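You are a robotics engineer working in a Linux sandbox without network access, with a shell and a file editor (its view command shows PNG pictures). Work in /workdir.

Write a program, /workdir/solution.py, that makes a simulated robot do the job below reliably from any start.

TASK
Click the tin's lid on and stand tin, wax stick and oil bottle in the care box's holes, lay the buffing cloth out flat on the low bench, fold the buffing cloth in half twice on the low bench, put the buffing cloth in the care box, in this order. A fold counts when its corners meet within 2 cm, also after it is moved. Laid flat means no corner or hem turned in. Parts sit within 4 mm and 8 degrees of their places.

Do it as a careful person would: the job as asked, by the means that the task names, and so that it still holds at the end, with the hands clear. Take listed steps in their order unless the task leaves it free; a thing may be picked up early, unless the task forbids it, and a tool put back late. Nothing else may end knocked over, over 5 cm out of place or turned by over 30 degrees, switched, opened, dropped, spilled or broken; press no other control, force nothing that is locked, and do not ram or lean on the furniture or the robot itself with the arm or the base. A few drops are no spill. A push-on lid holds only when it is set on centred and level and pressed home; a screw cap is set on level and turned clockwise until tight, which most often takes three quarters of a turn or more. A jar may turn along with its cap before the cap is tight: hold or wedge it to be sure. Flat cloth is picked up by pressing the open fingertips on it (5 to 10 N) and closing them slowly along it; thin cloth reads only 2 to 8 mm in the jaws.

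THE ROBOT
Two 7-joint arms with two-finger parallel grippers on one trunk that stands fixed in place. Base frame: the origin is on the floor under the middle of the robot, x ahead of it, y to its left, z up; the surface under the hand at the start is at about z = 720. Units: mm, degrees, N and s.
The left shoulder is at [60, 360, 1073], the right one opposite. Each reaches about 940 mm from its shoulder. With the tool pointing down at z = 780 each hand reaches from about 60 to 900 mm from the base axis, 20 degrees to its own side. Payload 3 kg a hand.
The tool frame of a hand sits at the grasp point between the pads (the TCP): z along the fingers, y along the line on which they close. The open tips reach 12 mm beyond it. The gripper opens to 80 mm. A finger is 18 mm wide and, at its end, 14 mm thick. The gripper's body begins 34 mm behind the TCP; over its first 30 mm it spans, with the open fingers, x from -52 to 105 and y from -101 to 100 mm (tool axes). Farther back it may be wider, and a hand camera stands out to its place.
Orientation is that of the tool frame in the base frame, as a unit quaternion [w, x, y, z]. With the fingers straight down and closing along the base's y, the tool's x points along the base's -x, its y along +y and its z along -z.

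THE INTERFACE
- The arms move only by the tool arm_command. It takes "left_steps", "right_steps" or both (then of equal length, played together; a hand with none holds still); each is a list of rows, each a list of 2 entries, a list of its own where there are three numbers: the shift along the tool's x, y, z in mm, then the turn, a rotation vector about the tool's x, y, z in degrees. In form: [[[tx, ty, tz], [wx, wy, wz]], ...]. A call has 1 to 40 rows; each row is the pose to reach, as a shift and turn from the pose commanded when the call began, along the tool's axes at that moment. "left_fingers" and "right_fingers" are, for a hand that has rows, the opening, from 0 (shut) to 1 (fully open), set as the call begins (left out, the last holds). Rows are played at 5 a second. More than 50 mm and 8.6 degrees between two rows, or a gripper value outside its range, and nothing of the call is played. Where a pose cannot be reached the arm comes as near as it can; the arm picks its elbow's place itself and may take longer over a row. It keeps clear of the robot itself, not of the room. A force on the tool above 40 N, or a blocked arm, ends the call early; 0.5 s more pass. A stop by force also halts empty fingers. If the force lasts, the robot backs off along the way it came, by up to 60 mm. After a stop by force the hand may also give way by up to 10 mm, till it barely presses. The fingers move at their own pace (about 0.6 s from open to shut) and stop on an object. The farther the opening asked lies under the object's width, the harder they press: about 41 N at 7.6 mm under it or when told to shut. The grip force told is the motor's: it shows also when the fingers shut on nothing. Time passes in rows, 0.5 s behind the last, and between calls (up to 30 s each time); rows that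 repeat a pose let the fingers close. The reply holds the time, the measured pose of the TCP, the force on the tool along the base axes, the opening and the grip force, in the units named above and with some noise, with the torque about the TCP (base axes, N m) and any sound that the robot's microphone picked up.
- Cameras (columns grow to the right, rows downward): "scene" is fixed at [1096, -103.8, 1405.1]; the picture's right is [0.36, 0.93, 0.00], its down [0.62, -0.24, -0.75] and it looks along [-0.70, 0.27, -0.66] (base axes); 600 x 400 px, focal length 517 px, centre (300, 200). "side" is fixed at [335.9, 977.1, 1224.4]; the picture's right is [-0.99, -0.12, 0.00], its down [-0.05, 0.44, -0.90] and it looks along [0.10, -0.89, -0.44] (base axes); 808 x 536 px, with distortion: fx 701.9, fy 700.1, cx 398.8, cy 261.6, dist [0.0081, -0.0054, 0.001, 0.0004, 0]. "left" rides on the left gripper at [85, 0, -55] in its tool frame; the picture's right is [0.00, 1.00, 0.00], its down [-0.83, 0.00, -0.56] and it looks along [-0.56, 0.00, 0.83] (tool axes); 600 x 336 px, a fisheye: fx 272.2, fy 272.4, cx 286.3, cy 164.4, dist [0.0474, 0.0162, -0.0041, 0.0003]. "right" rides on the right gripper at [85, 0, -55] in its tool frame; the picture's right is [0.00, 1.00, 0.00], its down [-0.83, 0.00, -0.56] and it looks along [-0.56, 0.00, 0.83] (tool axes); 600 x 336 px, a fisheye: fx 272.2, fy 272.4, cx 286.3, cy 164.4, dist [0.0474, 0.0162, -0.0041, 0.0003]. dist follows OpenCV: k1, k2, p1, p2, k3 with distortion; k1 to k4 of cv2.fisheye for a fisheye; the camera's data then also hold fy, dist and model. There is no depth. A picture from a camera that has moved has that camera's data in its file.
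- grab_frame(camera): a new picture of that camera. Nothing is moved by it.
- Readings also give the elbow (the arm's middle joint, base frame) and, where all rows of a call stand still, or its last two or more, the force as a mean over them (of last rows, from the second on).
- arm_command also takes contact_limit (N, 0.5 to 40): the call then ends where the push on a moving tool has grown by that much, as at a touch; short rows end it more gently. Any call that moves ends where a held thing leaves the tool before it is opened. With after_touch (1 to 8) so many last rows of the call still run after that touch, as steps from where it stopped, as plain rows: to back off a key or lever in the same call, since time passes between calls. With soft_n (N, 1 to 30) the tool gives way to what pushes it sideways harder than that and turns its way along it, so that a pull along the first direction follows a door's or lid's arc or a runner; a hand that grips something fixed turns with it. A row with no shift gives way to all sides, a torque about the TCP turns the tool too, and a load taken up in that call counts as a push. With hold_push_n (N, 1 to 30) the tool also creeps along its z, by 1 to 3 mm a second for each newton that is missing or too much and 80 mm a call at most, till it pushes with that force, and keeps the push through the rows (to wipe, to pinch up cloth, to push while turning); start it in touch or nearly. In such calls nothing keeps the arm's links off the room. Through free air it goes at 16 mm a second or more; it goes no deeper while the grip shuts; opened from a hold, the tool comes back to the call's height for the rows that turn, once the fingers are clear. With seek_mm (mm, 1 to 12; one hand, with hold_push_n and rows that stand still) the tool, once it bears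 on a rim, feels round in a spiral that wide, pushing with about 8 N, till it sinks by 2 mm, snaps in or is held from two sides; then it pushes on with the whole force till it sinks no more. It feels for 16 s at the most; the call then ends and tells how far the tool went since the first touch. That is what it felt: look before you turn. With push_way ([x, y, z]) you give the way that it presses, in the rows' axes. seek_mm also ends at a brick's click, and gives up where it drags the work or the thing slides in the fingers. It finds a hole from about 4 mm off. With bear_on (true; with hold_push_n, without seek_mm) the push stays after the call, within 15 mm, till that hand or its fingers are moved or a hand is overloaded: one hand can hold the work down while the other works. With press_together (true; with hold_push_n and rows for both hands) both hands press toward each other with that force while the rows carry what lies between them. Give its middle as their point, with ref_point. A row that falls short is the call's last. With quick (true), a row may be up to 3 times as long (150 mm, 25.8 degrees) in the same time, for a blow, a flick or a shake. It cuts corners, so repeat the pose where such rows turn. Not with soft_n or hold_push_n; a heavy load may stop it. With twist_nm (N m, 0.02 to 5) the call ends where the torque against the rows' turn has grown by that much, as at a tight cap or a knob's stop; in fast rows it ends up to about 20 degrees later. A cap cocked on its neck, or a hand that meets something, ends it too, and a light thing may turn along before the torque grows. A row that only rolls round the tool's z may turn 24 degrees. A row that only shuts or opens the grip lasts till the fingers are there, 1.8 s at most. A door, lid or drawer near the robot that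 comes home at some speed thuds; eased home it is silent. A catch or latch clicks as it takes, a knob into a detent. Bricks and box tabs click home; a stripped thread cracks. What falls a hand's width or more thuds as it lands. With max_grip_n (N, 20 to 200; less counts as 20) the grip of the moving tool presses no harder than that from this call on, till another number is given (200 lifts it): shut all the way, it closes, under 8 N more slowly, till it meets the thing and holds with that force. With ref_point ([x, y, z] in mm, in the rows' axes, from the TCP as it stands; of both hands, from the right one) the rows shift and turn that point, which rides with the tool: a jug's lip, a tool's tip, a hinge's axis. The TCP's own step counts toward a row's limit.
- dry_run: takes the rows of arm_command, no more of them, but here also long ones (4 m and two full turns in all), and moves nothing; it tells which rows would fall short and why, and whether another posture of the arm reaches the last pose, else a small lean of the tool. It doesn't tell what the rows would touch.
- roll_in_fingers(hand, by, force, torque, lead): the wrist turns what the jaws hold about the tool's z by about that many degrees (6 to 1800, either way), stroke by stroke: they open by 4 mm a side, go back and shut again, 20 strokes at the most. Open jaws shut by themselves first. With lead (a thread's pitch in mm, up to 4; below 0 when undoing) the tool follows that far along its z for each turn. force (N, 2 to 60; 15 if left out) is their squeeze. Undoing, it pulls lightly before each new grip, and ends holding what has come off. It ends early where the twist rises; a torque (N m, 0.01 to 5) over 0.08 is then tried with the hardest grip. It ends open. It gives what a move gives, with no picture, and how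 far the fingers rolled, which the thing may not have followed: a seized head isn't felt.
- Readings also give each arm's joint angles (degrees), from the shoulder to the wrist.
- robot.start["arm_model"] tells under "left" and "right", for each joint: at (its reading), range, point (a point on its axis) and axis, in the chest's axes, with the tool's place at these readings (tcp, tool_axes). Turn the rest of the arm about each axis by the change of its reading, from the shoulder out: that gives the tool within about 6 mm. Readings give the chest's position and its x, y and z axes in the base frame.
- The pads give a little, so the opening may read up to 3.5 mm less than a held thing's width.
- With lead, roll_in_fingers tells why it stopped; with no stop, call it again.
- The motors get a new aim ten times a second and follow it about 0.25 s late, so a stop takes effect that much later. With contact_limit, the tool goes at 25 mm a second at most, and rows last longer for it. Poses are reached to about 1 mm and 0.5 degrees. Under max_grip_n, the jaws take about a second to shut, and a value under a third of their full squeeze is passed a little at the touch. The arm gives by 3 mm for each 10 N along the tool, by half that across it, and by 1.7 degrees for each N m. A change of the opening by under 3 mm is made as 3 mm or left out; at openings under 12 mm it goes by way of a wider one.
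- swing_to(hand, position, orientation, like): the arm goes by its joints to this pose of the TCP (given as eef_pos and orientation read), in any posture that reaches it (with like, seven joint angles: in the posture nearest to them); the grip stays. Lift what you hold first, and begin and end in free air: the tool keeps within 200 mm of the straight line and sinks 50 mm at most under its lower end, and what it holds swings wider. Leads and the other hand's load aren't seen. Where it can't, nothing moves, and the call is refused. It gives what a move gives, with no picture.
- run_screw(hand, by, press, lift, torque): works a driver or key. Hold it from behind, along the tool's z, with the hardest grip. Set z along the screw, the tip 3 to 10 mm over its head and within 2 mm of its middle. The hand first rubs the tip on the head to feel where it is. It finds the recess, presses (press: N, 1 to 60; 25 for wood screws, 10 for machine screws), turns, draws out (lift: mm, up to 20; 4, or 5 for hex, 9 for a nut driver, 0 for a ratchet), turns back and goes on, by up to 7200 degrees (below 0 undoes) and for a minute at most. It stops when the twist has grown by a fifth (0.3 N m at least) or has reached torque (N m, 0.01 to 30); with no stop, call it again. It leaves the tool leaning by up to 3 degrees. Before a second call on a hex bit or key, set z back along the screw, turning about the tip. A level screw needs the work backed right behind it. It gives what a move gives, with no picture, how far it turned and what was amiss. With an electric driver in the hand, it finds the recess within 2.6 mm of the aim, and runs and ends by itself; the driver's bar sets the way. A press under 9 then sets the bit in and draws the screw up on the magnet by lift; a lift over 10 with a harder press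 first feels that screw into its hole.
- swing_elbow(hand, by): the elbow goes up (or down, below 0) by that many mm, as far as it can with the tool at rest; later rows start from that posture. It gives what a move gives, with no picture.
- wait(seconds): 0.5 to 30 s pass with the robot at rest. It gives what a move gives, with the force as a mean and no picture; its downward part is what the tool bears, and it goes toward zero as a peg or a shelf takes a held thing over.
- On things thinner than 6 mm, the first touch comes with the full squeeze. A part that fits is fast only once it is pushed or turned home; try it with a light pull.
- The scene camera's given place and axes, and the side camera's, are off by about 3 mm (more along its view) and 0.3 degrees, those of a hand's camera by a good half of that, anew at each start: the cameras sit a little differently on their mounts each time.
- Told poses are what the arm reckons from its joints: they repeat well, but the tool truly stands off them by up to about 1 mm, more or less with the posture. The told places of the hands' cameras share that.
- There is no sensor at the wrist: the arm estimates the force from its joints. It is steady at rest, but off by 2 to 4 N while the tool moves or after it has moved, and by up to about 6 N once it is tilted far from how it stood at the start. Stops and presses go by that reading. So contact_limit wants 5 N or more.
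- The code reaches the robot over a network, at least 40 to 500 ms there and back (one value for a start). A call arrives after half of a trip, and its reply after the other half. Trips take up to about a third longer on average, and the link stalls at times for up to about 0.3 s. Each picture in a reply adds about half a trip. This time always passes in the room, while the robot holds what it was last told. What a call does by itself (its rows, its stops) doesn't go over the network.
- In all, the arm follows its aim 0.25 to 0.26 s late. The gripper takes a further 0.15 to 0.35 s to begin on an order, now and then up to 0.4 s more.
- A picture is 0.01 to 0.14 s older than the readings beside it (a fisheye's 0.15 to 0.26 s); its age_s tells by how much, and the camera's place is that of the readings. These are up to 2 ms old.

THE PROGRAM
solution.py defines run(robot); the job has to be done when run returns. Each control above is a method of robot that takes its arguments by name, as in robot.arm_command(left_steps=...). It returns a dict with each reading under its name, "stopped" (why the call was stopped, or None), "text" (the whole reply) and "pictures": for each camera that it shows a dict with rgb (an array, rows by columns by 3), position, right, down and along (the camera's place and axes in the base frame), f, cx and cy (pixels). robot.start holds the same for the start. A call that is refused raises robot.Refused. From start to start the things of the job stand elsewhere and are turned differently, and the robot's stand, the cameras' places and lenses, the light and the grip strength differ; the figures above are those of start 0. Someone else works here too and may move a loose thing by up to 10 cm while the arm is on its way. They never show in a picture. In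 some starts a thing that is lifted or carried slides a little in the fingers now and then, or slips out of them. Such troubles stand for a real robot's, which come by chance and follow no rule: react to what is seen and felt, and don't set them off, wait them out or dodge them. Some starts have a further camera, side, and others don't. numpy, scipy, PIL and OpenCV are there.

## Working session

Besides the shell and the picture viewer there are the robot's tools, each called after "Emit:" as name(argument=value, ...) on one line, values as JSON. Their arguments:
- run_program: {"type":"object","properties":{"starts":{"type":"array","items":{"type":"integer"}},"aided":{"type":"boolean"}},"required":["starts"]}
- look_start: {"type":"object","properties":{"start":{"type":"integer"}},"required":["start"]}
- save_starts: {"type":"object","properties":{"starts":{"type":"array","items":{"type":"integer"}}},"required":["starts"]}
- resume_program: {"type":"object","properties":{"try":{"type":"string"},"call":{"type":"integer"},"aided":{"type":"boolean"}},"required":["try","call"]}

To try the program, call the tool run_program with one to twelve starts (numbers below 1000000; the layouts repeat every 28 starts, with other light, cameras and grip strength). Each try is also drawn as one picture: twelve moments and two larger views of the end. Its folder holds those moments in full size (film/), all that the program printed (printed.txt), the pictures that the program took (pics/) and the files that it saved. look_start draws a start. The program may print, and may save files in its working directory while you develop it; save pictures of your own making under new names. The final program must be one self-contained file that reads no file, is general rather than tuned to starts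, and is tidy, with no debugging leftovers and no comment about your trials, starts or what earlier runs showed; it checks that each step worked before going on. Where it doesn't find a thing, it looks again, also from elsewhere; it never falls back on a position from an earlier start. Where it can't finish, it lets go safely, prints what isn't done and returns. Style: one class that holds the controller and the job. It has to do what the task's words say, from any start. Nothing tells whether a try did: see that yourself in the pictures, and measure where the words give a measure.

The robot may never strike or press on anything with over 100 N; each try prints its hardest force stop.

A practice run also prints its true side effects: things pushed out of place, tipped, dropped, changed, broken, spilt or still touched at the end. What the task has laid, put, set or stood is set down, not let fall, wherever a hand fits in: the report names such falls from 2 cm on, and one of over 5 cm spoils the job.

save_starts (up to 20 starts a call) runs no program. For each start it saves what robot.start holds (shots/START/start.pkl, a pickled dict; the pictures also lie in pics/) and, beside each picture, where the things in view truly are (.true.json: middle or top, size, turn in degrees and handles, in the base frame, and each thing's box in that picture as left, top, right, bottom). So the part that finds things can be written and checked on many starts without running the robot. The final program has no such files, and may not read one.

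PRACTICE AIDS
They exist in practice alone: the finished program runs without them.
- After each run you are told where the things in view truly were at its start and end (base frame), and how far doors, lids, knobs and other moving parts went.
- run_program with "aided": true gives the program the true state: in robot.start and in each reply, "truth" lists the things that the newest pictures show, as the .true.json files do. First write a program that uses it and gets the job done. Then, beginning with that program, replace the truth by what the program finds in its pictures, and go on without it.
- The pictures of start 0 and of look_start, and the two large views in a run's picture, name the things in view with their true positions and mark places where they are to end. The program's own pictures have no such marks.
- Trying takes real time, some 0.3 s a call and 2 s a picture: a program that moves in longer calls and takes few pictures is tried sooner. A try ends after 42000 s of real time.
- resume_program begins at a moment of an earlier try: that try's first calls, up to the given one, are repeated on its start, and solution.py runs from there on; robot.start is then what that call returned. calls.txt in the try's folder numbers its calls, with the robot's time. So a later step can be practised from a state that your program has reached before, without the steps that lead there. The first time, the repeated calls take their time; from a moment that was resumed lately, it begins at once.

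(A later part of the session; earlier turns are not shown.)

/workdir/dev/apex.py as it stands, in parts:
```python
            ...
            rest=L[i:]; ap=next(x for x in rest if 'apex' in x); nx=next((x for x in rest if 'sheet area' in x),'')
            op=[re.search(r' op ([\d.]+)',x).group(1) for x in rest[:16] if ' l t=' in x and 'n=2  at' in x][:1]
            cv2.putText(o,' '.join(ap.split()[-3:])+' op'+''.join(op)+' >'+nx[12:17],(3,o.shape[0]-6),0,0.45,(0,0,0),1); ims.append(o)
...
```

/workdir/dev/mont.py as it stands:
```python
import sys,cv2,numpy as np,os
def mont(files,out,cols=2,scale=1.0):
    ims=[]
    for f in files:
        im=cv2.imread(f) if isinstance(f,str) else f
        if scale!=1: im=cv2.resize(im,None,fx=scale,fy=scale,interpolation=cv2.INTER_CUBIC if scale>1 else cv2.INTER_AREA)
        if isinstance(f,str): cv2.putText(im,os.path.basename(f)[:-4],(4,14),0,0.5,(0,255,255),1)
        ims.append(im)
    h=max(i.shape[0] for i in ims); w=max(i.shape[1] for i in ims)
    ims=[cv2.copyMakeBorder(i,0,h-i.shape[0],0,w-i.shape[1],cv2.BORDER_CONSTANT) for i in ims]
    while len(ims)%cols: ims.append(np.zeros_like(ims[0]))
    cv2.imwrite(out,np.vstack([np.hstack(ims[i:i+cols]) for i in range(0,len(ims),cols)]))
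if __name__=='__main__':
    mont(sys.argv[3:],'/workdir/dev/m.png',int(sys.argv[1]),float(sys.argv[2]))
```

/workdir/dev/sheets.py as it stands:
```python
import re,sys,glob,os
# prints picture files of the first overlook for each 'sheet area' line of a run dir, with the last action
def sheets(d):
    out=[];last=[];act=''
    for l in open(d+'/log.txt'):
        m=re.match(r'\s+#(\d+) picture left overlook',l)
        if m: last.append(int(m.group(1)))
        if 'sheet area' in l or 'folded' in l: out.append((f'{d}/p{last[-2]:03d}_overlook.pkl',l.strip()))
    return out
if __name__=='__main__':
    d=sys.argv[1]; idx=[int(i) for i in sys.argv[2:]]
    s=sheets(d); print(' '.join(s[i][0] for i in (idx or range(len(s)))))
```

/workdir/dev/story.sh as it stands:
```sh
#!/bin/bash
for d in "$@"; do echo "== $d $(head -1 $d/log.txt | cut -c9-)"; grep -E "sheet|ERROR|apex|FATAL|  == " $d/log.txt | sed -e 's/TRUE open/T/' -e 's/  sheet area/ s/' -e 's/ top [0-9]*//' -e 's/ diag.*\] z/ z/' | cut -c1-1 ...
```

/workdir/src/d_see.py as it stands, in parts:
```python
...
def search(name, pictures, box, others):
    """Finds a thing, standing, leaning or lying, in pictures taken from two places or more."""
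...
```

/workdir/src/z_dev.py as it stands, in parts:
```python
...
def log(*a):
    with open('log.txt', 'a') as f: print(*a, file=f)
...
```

View /workdir/dev/m.png

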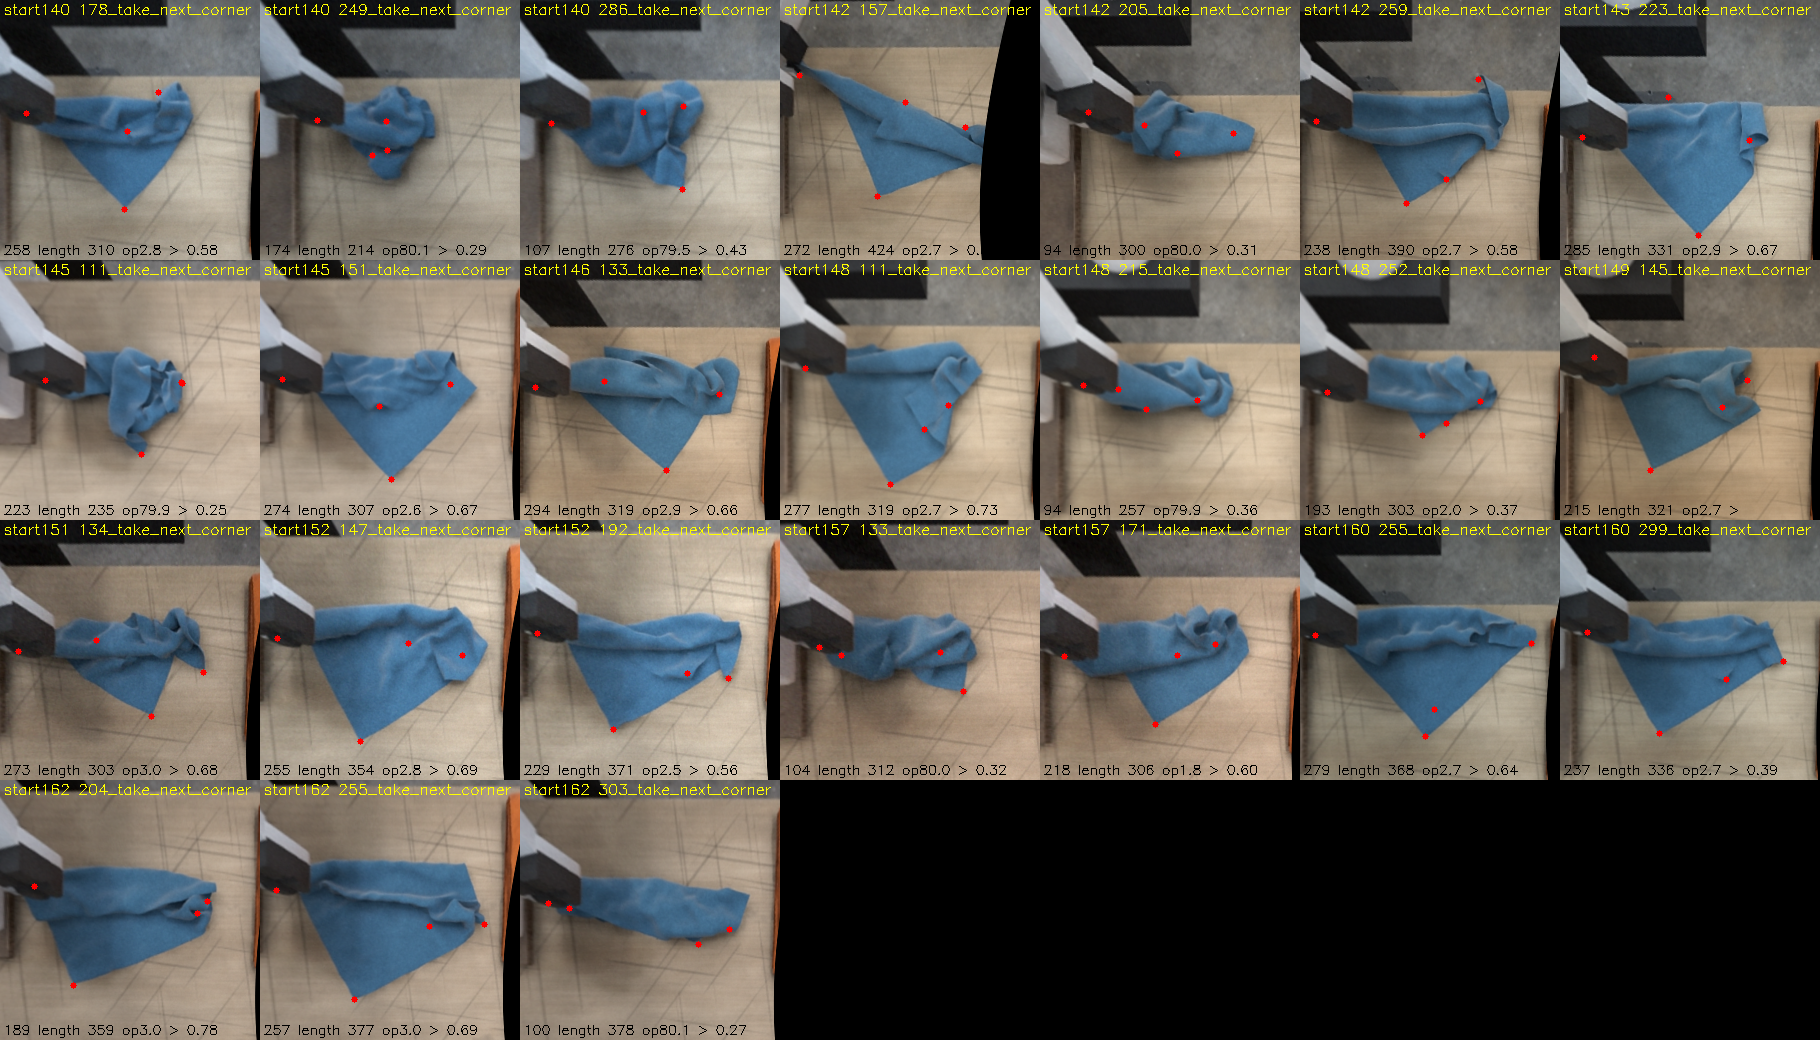

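```bash
cd /workdir; python - <<'EOF'
import sys,glob,re; sys.path.insert(0,'dev')
import sheets,show,cv2
from mont import mont
ims=[]
for d in sorted(glob.glob('runs/015_*')):
    L=open(d+'/log.txt').read().split('\n')
    idx=[i for i,l in enumerate(L) if 'sheet area' in l]
    S=[s for s in sheets.sheets(d) if 'sheet area' in s[1]]
    for i,(f,l) in zip(idx,S):
        if "['out']" in l:
            j=max(k for k in range(i) if L[k].startswith('    span'))
            pk=[x for x in L[j:i] if 'peek' in x]
            print(d[-3:],f[-16:-13],L[j].strip(),[re.search(r'op ([\d.]+)',x).group(1) for x in L[j-4:j] if ' op ' in x][-3:],*[x.split(None,2)[2].replace(', ',',') for x in pk if 'after' not in x],sep=' | ')
            ims.append(show.top(f,1.9,half=260))
mont(ims,'dev/m.png',6,1)
EOF
```

```text
140 | 194 | span 305 | ['2.8', '2.0', '2.8'] | hanging [[301,265,794],[397,525,767],[367,542,1063],[356,222,1099]]
142 | 177 | span 314 | ['2.7', '2.0', '2.7'] | before shake [[469,315,1100],[475,658,1084],[490,656,785],[505,350,867]] | hanging [[320,312,1082],[325,658,1060],[313,652,760],[335,347,843]]
142 | 280 | span 322 | ['2.7', '2.3', '2.7'] | before shake [[483,664,1093],[469,324,1106],[471,329,792],[488,668,790]] | hanging [[334,664,1073],[320,323,1085],[314,329,766],[325,669,766]]
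143 | 239 | span 314 | ['2.9', '2.0', '2.9'] | hanging [[264,259,791],[320,259,1089],[324,603,1062],[337,588,766]]
145 | 171 | span 313 | ['2.6', '2.0', '2.6'] | before shake [[520,107,1108],[508,129,805],[537,457,786],[522,455,1084]] | hanging [[405,107,1085],[393,124,781],[425,462,763],[408,456,1061]]
146 | 151 | span 327 | ['2.9', '1.8', '2.9'] | hanging [[385,162,783],[405,164,1083],[409,516,1062],[401,507,767]]
148 | 132 | span 313 | ['2.7', '2.0', '2.7'] | before shake [[534,631,787],[524,606,1085],[518,266,1114],[559,286,788]] | hanging [[317,629,761],[320,604,1061],[311,265,1091],[336,281,759]]
151 | 154 | span 329 | ['3.0', '1.8', '3.0'] | before shake [[509,169,791],[519,166,1104],[528,517,1088],[534,514,787]] | hanging [[422,163,769],[405,165,1081],[414,517,1066],[432,515,765]]
152 | 164 | span 330 | ['2.8', '1.7', '2.8'] | hanging [[415,470,1066],[405,119,1099],[417,132,762],[445,457,778]]
152 | 208 | span 307 | ['2.5', '2.5', '2.5'] | hanging [[404,110,1094],[417,452,1064],[400,445,760],[402,139,838]]
157 | 191 | span 278 | ['1.8', '1.6', '1.8'] | before shake [[549,125,832],[559,416,789],[535,420,1090],[534,120,1085]] | hanging [[410,131,797],[438,420,763],[420,420,1067],[420,122,1064]]
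160 | 271 | span 311 | ['2.7', '1.9', '2.7'] | hanging [[201,288,811],[317,580,768],[325,601,1061],[320,256,1095]]
160 | 318 | span 319 | ['2.7', '1.9', '2.7'] | hanging [[324,546,767],[307,347,897],[321,262,1099],[324,610,1060]]
162 | 227 | span 291 | ['3.0', '1.8', '3.0'] | before shake [[566,460,792],[527,428,1083],[512,121,1056],[579,158,770]] | hanging [[441,459,766],[412,428,1060],[394,123,1034],[461,147,745]]
162 | 276 | span 326 | ['3.0', '1.8', '3.0'] | before shake [[509,480,787],[527,467,1084],[519,117,1108],[558,190,794]] | hanging [[424,480,763],[412,467,1060],[404,117,1085],[459,153,769]]
```

View /workdir/dev/m.png

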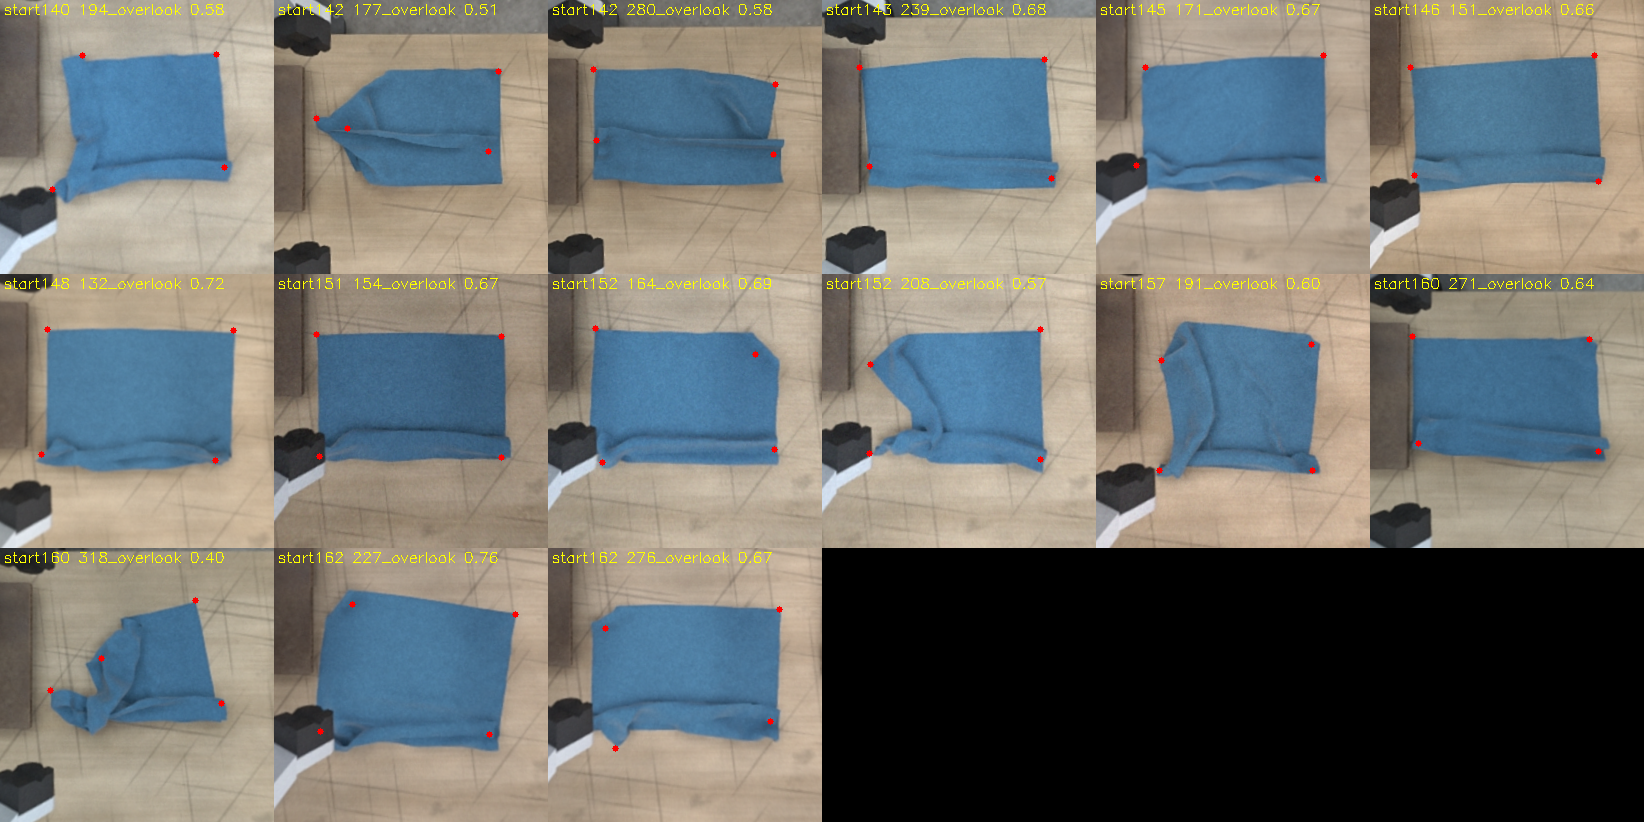

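```bash
cd /workdir; for s in 143 145 146 151; do echo == $s; awk '/== halved/{c=1} c' runs/015_start$s/log.txt | sed -e 's/ F \[[^]]*\]//' -e 's/ J \[.*\]//' -e 's/rt=[0-9]* //' -e 's/ err.* op/ op/' -e 's/, /,/g' | awk '/cloth \[/{ if ($0==last) next; last=$0 } {print}' | grep -E "cloth|n=2 hold|peek|n=[0-9][0-9] " | cut -c1-110 | awk '/FATAL/{exit} {print}' | head -21; done; python dev/show.py raw 4 0.75 $(for s in 143 145 146 151; do ls runs/015_start$s/*take_hems* | head -4; done)
```

```text
== 143
  #298 r t=560.7 n=10  at [523. 296. 830.] op 60.3  
  #298 l t=560.7 n=10  at [522. 414. 828.] op 60.1  
     cloth [[346,434,722],[344,432,721],[694,436,721],[698,439,727]] top 730.0 open 0.51
  #303 r t=571.5 n=2 hold_p at [524. 298. 737.] op 4.5  
  #303 l t=571.5 n=2 hold_p at [525. 410. 735.] op 8.1  
     cloth [[369,430,722],[366,428,721],[667,447,721],[669,449,726]] top 754.0 open 0.43
  #307 r t=578.6 n=13  at [682. 279. 906.] op 4.2  
  #307 l t=578.6 n=13  at [683. 392. 906.] op 3.6  
    peek 308 hanging [[660,408,734],[661,411,732],[684,431,748],[690,438,754]]
  #310 r t=584.3 n=14  at [490. 280. 744.] op 4.2  
  #310 l t=584.3 n=14  at [491. 392. 747.] op 3.6  
  #314 r t=592.9 n=14  at [ 430.  -52. 1019.] op 30.2  
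  #314 l t=592.9 n=14  at [450. 581. 890.] op 29.6  
  #317 l t=600.5 n=14  at [ 520.  370. 1098.] op 80.0  
     cloth [[620,423,721],[633,420,723],[617,441,721],[616,442,728]] top 740.0 open 0.27
  #323 r t=609.3 n=11  at [488. 266. 827.] op 60.1  
  #323 l t=609.3 n=11  at [477. 402. 829.] op 60.1  
  #328 r t=620.5 n=2 hold_p at [491. 284. 739.] op 4.2  
  #328 l t=620.5 n=2 hold_p at [480. 395. 738.] op 8.2  
     cloth [[610,433,721],[623,431,723],[603,448,721],[575,446,729]] top 758.0 open 0.24
  #332 r t=630.1 n=26  at [ 592. -128.  908.] op 2.1  
== 145
  #234 r t=466.9 n=10  at [521. 141. 828.] op 60.1  
  #234 l t=466.9 n=10  at [519. 259. 829.] op 60.1  
     cloth [[334,271,721],[355,283,721],[700,291,723],[691,284,721]] top 735.0 open 0.5
  #239 r t=474.4 n=2 hold_p at [525. 139. 737.] op 2.6  
  #239 l t=474.4 n=2 hold_p at [520. 256. 734.] op 8.2  
     cloth [[359,275,721],[380,286,721],[677,283,722],[672,278,721]] top 762.0 open 0.44
  #243 r t=479.8 n=13  at [681. 130. 908.] op 2.6  
  #243 l t=479.8 n=13  at [684. 249. 907.] op 7.3  
    peek 244 hanging [[688,255,724],[689,270,755],[695,248,742],[703,227,728]]
  #245 r t=483.8 n=14  at [490. 130. 747.] op 2.6  
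  #245 l t=483.8 n=14  at [490. 248. 747.] op 7.6  
  #249 r t=492.3 n=14  at [ 429. -201. 1019.] op 29.7  
  #249 l t=492.3 n=14  at [452. 430. 889.] op 30.4  
     cloth [[637,256,721],[595,271,731],[629,249,723],[640,227,726]] top 749.0 open 0.26
  #256 r t=503.1 n=11  at [477. 134. 828.] op 59.7  
  #256 l t=503.1 n=11  at [476. 262. 828.] op 60.1  
  #261 r t=510.6 n=2 hold_p at [486. 132. 739.] op 3.0  
  #261 l t=510.6 n=2 hold_p at [482. 253. 738.] op 7.6  
     cloth [[629,262,721],[589,275,730],[612,253,725],[627,236,725]] top 761.0 open 0.24
  #265 r t=518.6 n=26  at [ 543. -283.  909.] op 3.0  
  #265 l t=518.6 n=26  at [ 542. -162.  910.] op 7.6  
== 146
  #207 r t=415.6 n=12  at [526. 195. 829.] op 59.5  
  #207 l t=415.6 n=12  at [524. 322. 828.] op 60.1  
     cloth [[345,341,723],[347,337,721],[700,336,721],[701,345,728]] top 734.0 open 0.5
  #212 r t=426.7 n=2 hold_p at [526. 187. 736.] op 3.9  
  #212 l t=426.7 n=2 hold_p at [527. 317. 734.] op 3.6  
     cloth [[363,345,723],[365,341,721],[686,338,721],[685,344,728]] top 753.0 open 0.45
  #216 r t=432.8 n=13  at [690. 182. 915.] op 3.9  
  #216 l t=432.8 n=13  at [690. 310. 915.] op 3.6  
    peek 217 hanging [[669,340,743],[678,336,739],[683,332,738],[718,340,748]]
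  #218 r t=437.3 n=14  at [490. 182. 745.] op 3.9  
  #218 l t=437.3 n=14  at [489. 311. 745.] op 3.6  
  #222 r t=445.8 n=14  at [ 429. -150. 1020.] op 29.9  
  #222 l t=445.8 n=14  at [462. 481. 890.] op 29.6  
     cloth [[616,347,721],[634,339,721],[640,341,722],[638,343,728]] top 745.0 open 0.26
  #233 r t=463.4 n=10  at [490. 184. 829.] op 60.1  
  #233 l t=463.4 n=10  at [483. 326. 828.] op 59.5  
  #238 r t=470.8 n=2 hold_p at [488. 181. 737.] op 4.4  
  #238 l t=470.8 n=2 hold_p at [479. 314. 736.] op 3.6  
     cloth [[610,349,721],[629,340,721],[635,340,722],[622,345,728]] top 764.0 open 0.23
  #242 r t=479.4 n=26  at [ 590. -238.  918.] op 4.2  
  #242 l t=479.4 n=26  at [ 594. -104.  917.] op 3.4  
== 151
  #218 r t=393.4 n=10  at [522. 199. 828.] op 59.8  
  #218 l t=393.4 n=10  at [522. 325. 829.] op 59.8  
     cloth [[345,345,722],[343,340,721],[699,338,721],[700,343,725]] top 733.0 open 0.51
  #223 r t=400.9 n=2 hold_p at [522. 188. 736.] op 3.9  
  #223 l t=400.9 n=2 hold_p at [523. 321. 735.] op 4.8  
     cloth [[381,352,722],[367,342,721],[679,343,721],[679,347,725]] top 755.0 open 0.45
  #227 r t=406.0 n=13  at [682. 182. 908.] op 3.9  
  #227 l t=406.0 n=13  at [683. 314. 907.] op 4.8  
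    peek 228 hanging [[695,348,750],[700,329,729],[710,331,733],[711,333,734]]
  #229 r t=409.9 n=14  at [490. 182. 747.] op 3.9  
  #229 l t=409.9 n=14  at [490. 314. 746.] op 4.8  
  #233 r t=417.9 n=14  at [ 428. -149. 1019.] op 29.9  
  #233 l t=417.9 n=14  at [450. 483. 890.] op 29.9  
     cloth [[610,347,721],[644,322,721],[644,330,722],[645,331,727]] top 740.0 open 0.27
  #241 r t=429.8 n=11  at [481. 184. 828.] op 59.8  
  #241 l t=429.8 n=11  at [478. 326. 828.] op 60.0  
  #246 r t=439.9 n=2 hold_p at [481. 186. 737.] op 6.2  
  #246 l t=439.9 n=2 hold_p at [476. 319. 737.] op 8.5  
     cloth [[585,358,721],[621,338,721],[620,343,722],[621,343,727]] top 765.0 open 0.24
  #250 r t=448.3 n=27  at [ 543. -236.  918.] op 4.8  
  #250 l t=448.3 n=27  at [ 543. -103.  918.] op 8.5  
```

View /workdir/dev/m.png

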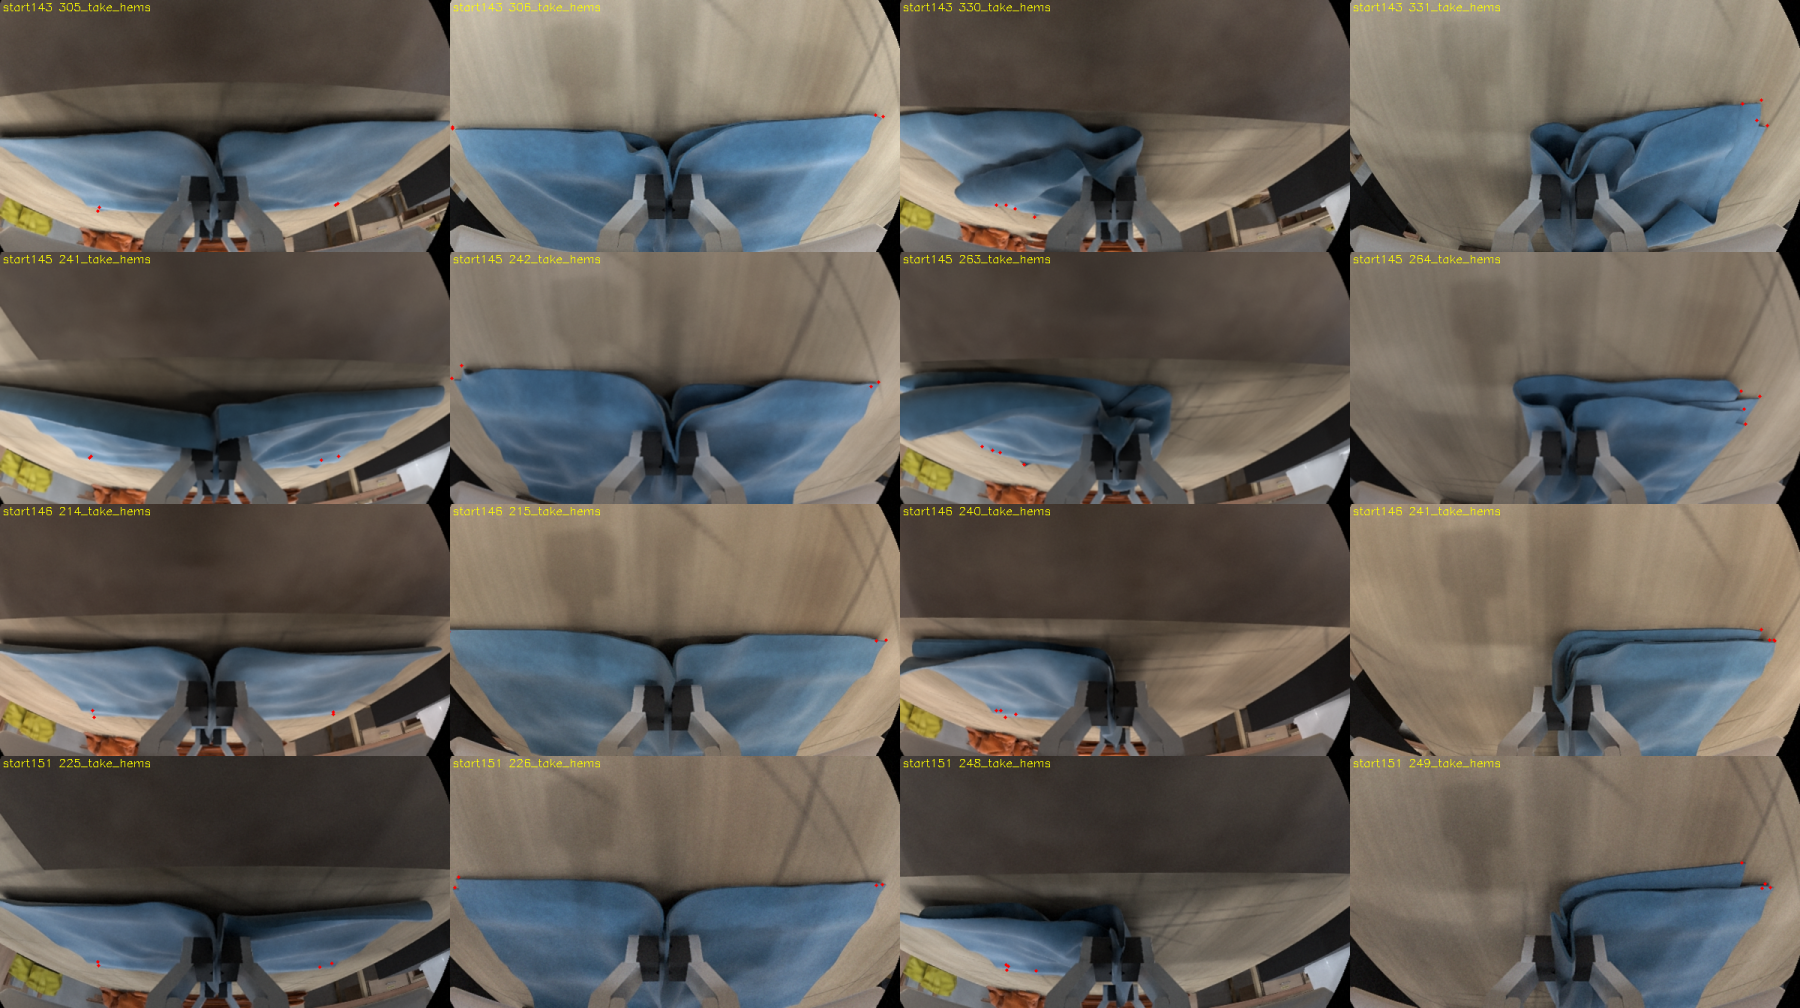

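```bash
cd /workdir && wc -l src/*.py dev/c4.py && cat src/a_head.py src/f_ctl.py
```

```text
   40 src/a_head.py
    4 src/b_colours.py
   56 src/c_geom.py
   54 src/c_geom2.py
  247 src/d_see.py
   67 src/e_sheet.py
  156 src/f_ctl.py
  340 src/g_rigid.py
  378 src/h_cloth.py
   33 src/i_job.py
   37 src/z_dev.py
   46 dev/c4.py
 1458 total
"""Packs a wood care box: lid on the tin; tin, wax stick and oil bottle into their holes;
the buffing cloth laid flat, folded twice and put in. Units: mm, degrees, N; base frame."""
from functools import lru_cache
from types import SimpleNamespace

import cv2
import numpy as np
from scipy.optimize import minimize
from scipy.spatial.transform import Rotation

UP = np.array([0.0, 0.0, 1.0])
SHOULDER = {'left': np.array([60.0, 360.0]), 'right': np.array([60.0, -360.0])}
CAMERA_AT = np.array([85.0, 0.0, -55.0])
CAMERA_ALONG = np.array([-0.5616, 0.0, 0.8275])

# Heights of the bench, the board and the parts of the box.
BENCH, BOARD, FLOOR, INSERT, RIM = 720.0, 737.0, 743.0, 761.0, 777.0

# Holes in the box's own frame: x, y and half the width.
HOLES = {'tin': (-65.5, 116.0, 27.8), 'stick': (9.8, 116.0, 11.3), 'bottle': (72.0, 116.0, 19.4)}

# Outlines from the middle of the foot to the middle of the top: radius, height and colour up to there.
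PROFILES = {
    'lid': [(27.5, 0, 'green'), (27.5, 11, 'green'), (0, 12, 'green')],
    'bottle': [(18, 0, 'glass'), (18, 18, 'glass'), (18, 53, 'grey'), (18, 65, 'glass'), (15, 72, 'glass'),
               (9.5, 77, 'glass'), (9.5, 92, 'cap'), (0, 92, 'cap')],
    'open tin': [(26, 0, 'mirror'), (26, 3, 'grey'), (26, 22, 'green'), (26, 34, 'grey'), (24, 34, 'grey'),
                 (0, 34, 'polish')],
    'tin': [(26, 0, 'mirror'), (26, 3, 'grey'), (26, 22, 'green'), (26, 26, 'grey'), (27.5, 26, 'green'),
            (27.5, 37, 'green'), (0, 38, 'green')],
    'stick': [(10, 0, 'wax'), (10, 23, 'wax'), (10, 50, 'grey'), (10, 57, 'wax'), (7.5, 62, 'wax'), (0, 62, 'wax')],
}
TELLTALES = {'lid': ('green',), 'bottle': ('glass',), 'open tin': ('polish', 'green'), 'tin': ('green',),
             'stick': ('wax',)}

# How high over a thing's foot the grasp point goes.
GRIP_HEIGHT = {'lid': 15, 'bottle': 65, 'open tin': 26, 'tin': 41, 'stick': 54}

# Side of the square cloth, how far inside a hem the middle of a pinching finger goes, and how much a pinch gathers.
CLOTH, INSET, PLEAT = 350.0, 14.0, 40.0


class CareBoxJob:
    """The controller of both arms, and the job."""

    def __init__(self, robot):
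        self.robot = robot
        self.reading = robot.start
        self.aim = {hand: self.pose(hand) for hand in SHOULDER}
        self.white = {hand: bench_tint(robot.start['pictures'][hand]) for hand in SHOULDER}
        self.camera_error = {hand: np.zeros(2) for hand in SHOULDER}
        self.box = None
        self.bench = None
        self.things = {}
        self.load = None
        self.sounds = ''
        self.lid_on = False

    # ---------------------------------------------------------------- arms and cameras

    def pose(self, hand):
        w, x, y, z = self.reading[hand + '_orientation']
        return np.array(self.reading[hand + '_eef_pos'], float), Rotation.from_quat([x, y, z, w]).as_matrix()

    def opening(self, hand):
        return self.reading[hand + '_opening']

    def rows(self, hand, path):
        position, axes = self.aim[hand]
        return [[((p - position) @ axes).tolist(), Rotation.from_matrix(axes.T @ a).as_rotvec(degrees=True).tolist()]
                for p, a in path]

    def play(self, paths, fingers=None, **options):
        """Plays a list of poses for each hand; tells whether a touch ended it. Any other stop is an error."""
        feeling = 'contact_limit' in options or 'hold_push_n' in options
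        for first in range(0, len(next(iter(paths.values()))), 40):
            call = {hand + '_steps': self.rows(hand, path[first:first + 40]) for hand, path in paths.items()}
            call.update({hand + '_fingers': width / 80 for hand, width in (fingers or {}).items()})
            self.reading = self.robot.arm_command(**call, **options)
            self.sounds += str(self.reading.get('heard') or '')
            stopped, short = self.reading['stopped'], any('out of reach' in key for key in self.reading)
            dev_call(self, paths, first, options)  #D
            for hand, path in paths.items():
                (position, axes), (goal, goal_axes) = self.pose(hand), path[first:first + 40][-1]
                if stopped or feeling or np.linalg.norm(position - goal) > 2:
                    self.aim[hand] = position, axes
                else:
                    self.aim[hand] = goal, goal_axes
            if stopped and 'left the tool' in stopped:
                self.load = None
            elif stopped and feeling:
                return True
            if stopped or short:
                raise RuntimeError(stopped or 'an arm fell short')
        return False

    def move(self, *legs, step=45, pace=8, rest=0, fingers=None, **options):
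        """Goes straight through the legs, each of which gives a pose for one hand or both."""
        paths = {hand: [self.aim[hand]] for leg in legs for hand in leg}
        for leg in legs:
            ends = {hand: leg.get(hand, path[-1]) for hand, path in paths.items()}
            count = max(rows_needed(hand, paths[hand][-1], end, step, pace) for hand, end in ends.items())
            for hand, end in ends.items():
                paths[hand] += between(hand, paths[hand][-1], end, count)
        return self.play({hand: path[1:] + path[-1:] * rest for hand, path in paths.items()}, fingers, **options)

    def stay(self, hands, rows, width=None, **options):
        fingers = None if width is None else {hand: width for hand in hands}
        return self.play({hand: [self.aim[hand]] * rows for hand in hands}, fingers, **options)

    def settle(self, hand, pose, **options):
        """Moves to a pose in free air and takes out what the arm misses it by."""
        self.move({hand: pose}, rest=2, **options)
        if np.linalg.norm(self.pose(hand)[0] - pose[0]) > 0.4:
            self.aim[hand] = self.pose(hand)
            self.move({hand: pose}, rest=1)

    def swing(self, hand, pose):
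        """Goes through free air to a pose, and arrives with the elbow up."""
        reach = azimuth(pose[0][:2] - SHOULDER[hand])
        roll = twist(hand, *pose)[1] - 180 - reach
        sign = 1 if hand == 'right' else -1
        x, y, z, w = Rotation.from_matrix(pose[1]).as_quat().tolist()
        self.reading = self.robot.swing_to(hand=hand, position=pose[0].tolist(), orientation=[w, x, y, z],
                                           like=[float(sign * reach), 20, 0, 110, 0, 60, float(-sign * roll)])
        dev_call(self, {hand: [pose]}, 0, {'swing': 1})  #D
        self.aim[hand] = self.pose(hand)
        if self.reading['stopped']:
            raise RuntimeError(self.reading['stopped'])

    def can_follow(self, hand, poses):
        if not all(at_ease(hand, pose) for pose in poses):
            return False
        path = [self.aim[hand]]
        for pose in poses:
            path += between(hand, path[-1], pose, min(rows_needed(hand, path[-1], pose, 200, 40), 39 // len(poses)))
        reply = self.robot.dry_run(**{hand + '_steps': self.rows(hand, path[1:])})
        dev_dry(self, hand, poses, reply)  #D
        return not any('fall short' in key for key in reply)

    def picture(self, hand):
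        reply = self.robot.grab_frame(camera=hand)
        picture = dict(reply['pictures'][hand])
        across, down = self.camera_error[hand]
        picture['position'] = picture['position'] + across * picture['right'] + down * picture['down']
        dev_picture(self, hand, picture, reply)  #D
        load = self.load if self.load and self.load.hand == hand else None
        return prepare(picture, self.white[hand], self.pose(hand), self.opening(hand), load)

    @staticmethod
    def viewpoint(target, distance, side=180, slant=0):
        """The pose from which a hand's camera looks at a point from above, or by a slant from its own side."""
        axes = tool(side, 34 - slant)
        return target - axes @ (distance * CAMERA_ALONG + CAMERA_AT), axes

    def look(self, hand, pose):
        self.move({hand: pose}, rest=2, fingers=None if self.load else {hand: 80})
        return self.picture(hand)

    def overlook(self, target, distance, side=90):
        """A picture of a point by the left camera, from as nearly above as the arm allows."""
        poses = [self.viewpoint(target, distance, side, slant) for slant in range(0, 60, 5)]
        picture = self.look('left', next((pose for pose in poses if extension('left', pose) < 680), poses[-1]))
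        self.raise_elbows(['left'])
        return picture

    def rise(self, hand, z):
        position, axes = self.aim[hand]
        if position[2] < z - 1:
            away = position[:2] - SHOULDER[hand]
            clear = SHOULDER[hand] + unit(away) * np.clip(np.linalg.norm(away), 400, 720)
            self.move({hand: (at(position, min(z, max(position[2], 830))), axes)}, {hand: (at(clear, z), axes)})

    def park(self, hand):
        place = at(SHOULDER[hand] + (440, 0), 1100)
        if np.linalg.norm(self.aim[hand][0] - place) > 10:
            self.rise(hand, 950)
            self.swing(hand, (place, tool(180)))

    def unwind(self, hand):
        """Brings an arm whose elbow has wandered back into a plain posture."""
        joints = self.reading[hand + '_joint angles']
        if max(abs(joints[2]), abs(joints[4])) > 25:
            self.rise(hand, 950)
            position, axes = self.aim[hand]
            away = SHOULDER[hand] + 540 * unit(position[:2] - SHOULDER[hand])
            self.swing(hand, (at(away, 1000), tool(150 if hand == 'left' else 260)))

    def raise_elbows(self, hands=tuple(SHOULDER)):
        """Lifts an elbow that has wandered sideways, with the tool at rest."""
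        for hand in hands:
            joints = self.reading[hand + '_joint angles']
            if abs(joints[1]) > 12 and abs(joints[2]) > 30:
                self.reading = self.robot.swing_elbow(hand=hand, by=200)
                dev_call(self, {hand: [self.aim[hand]]}, 0, {'elbow': 1})  #D
                self.aim[hand] = self.pose(hand)
```

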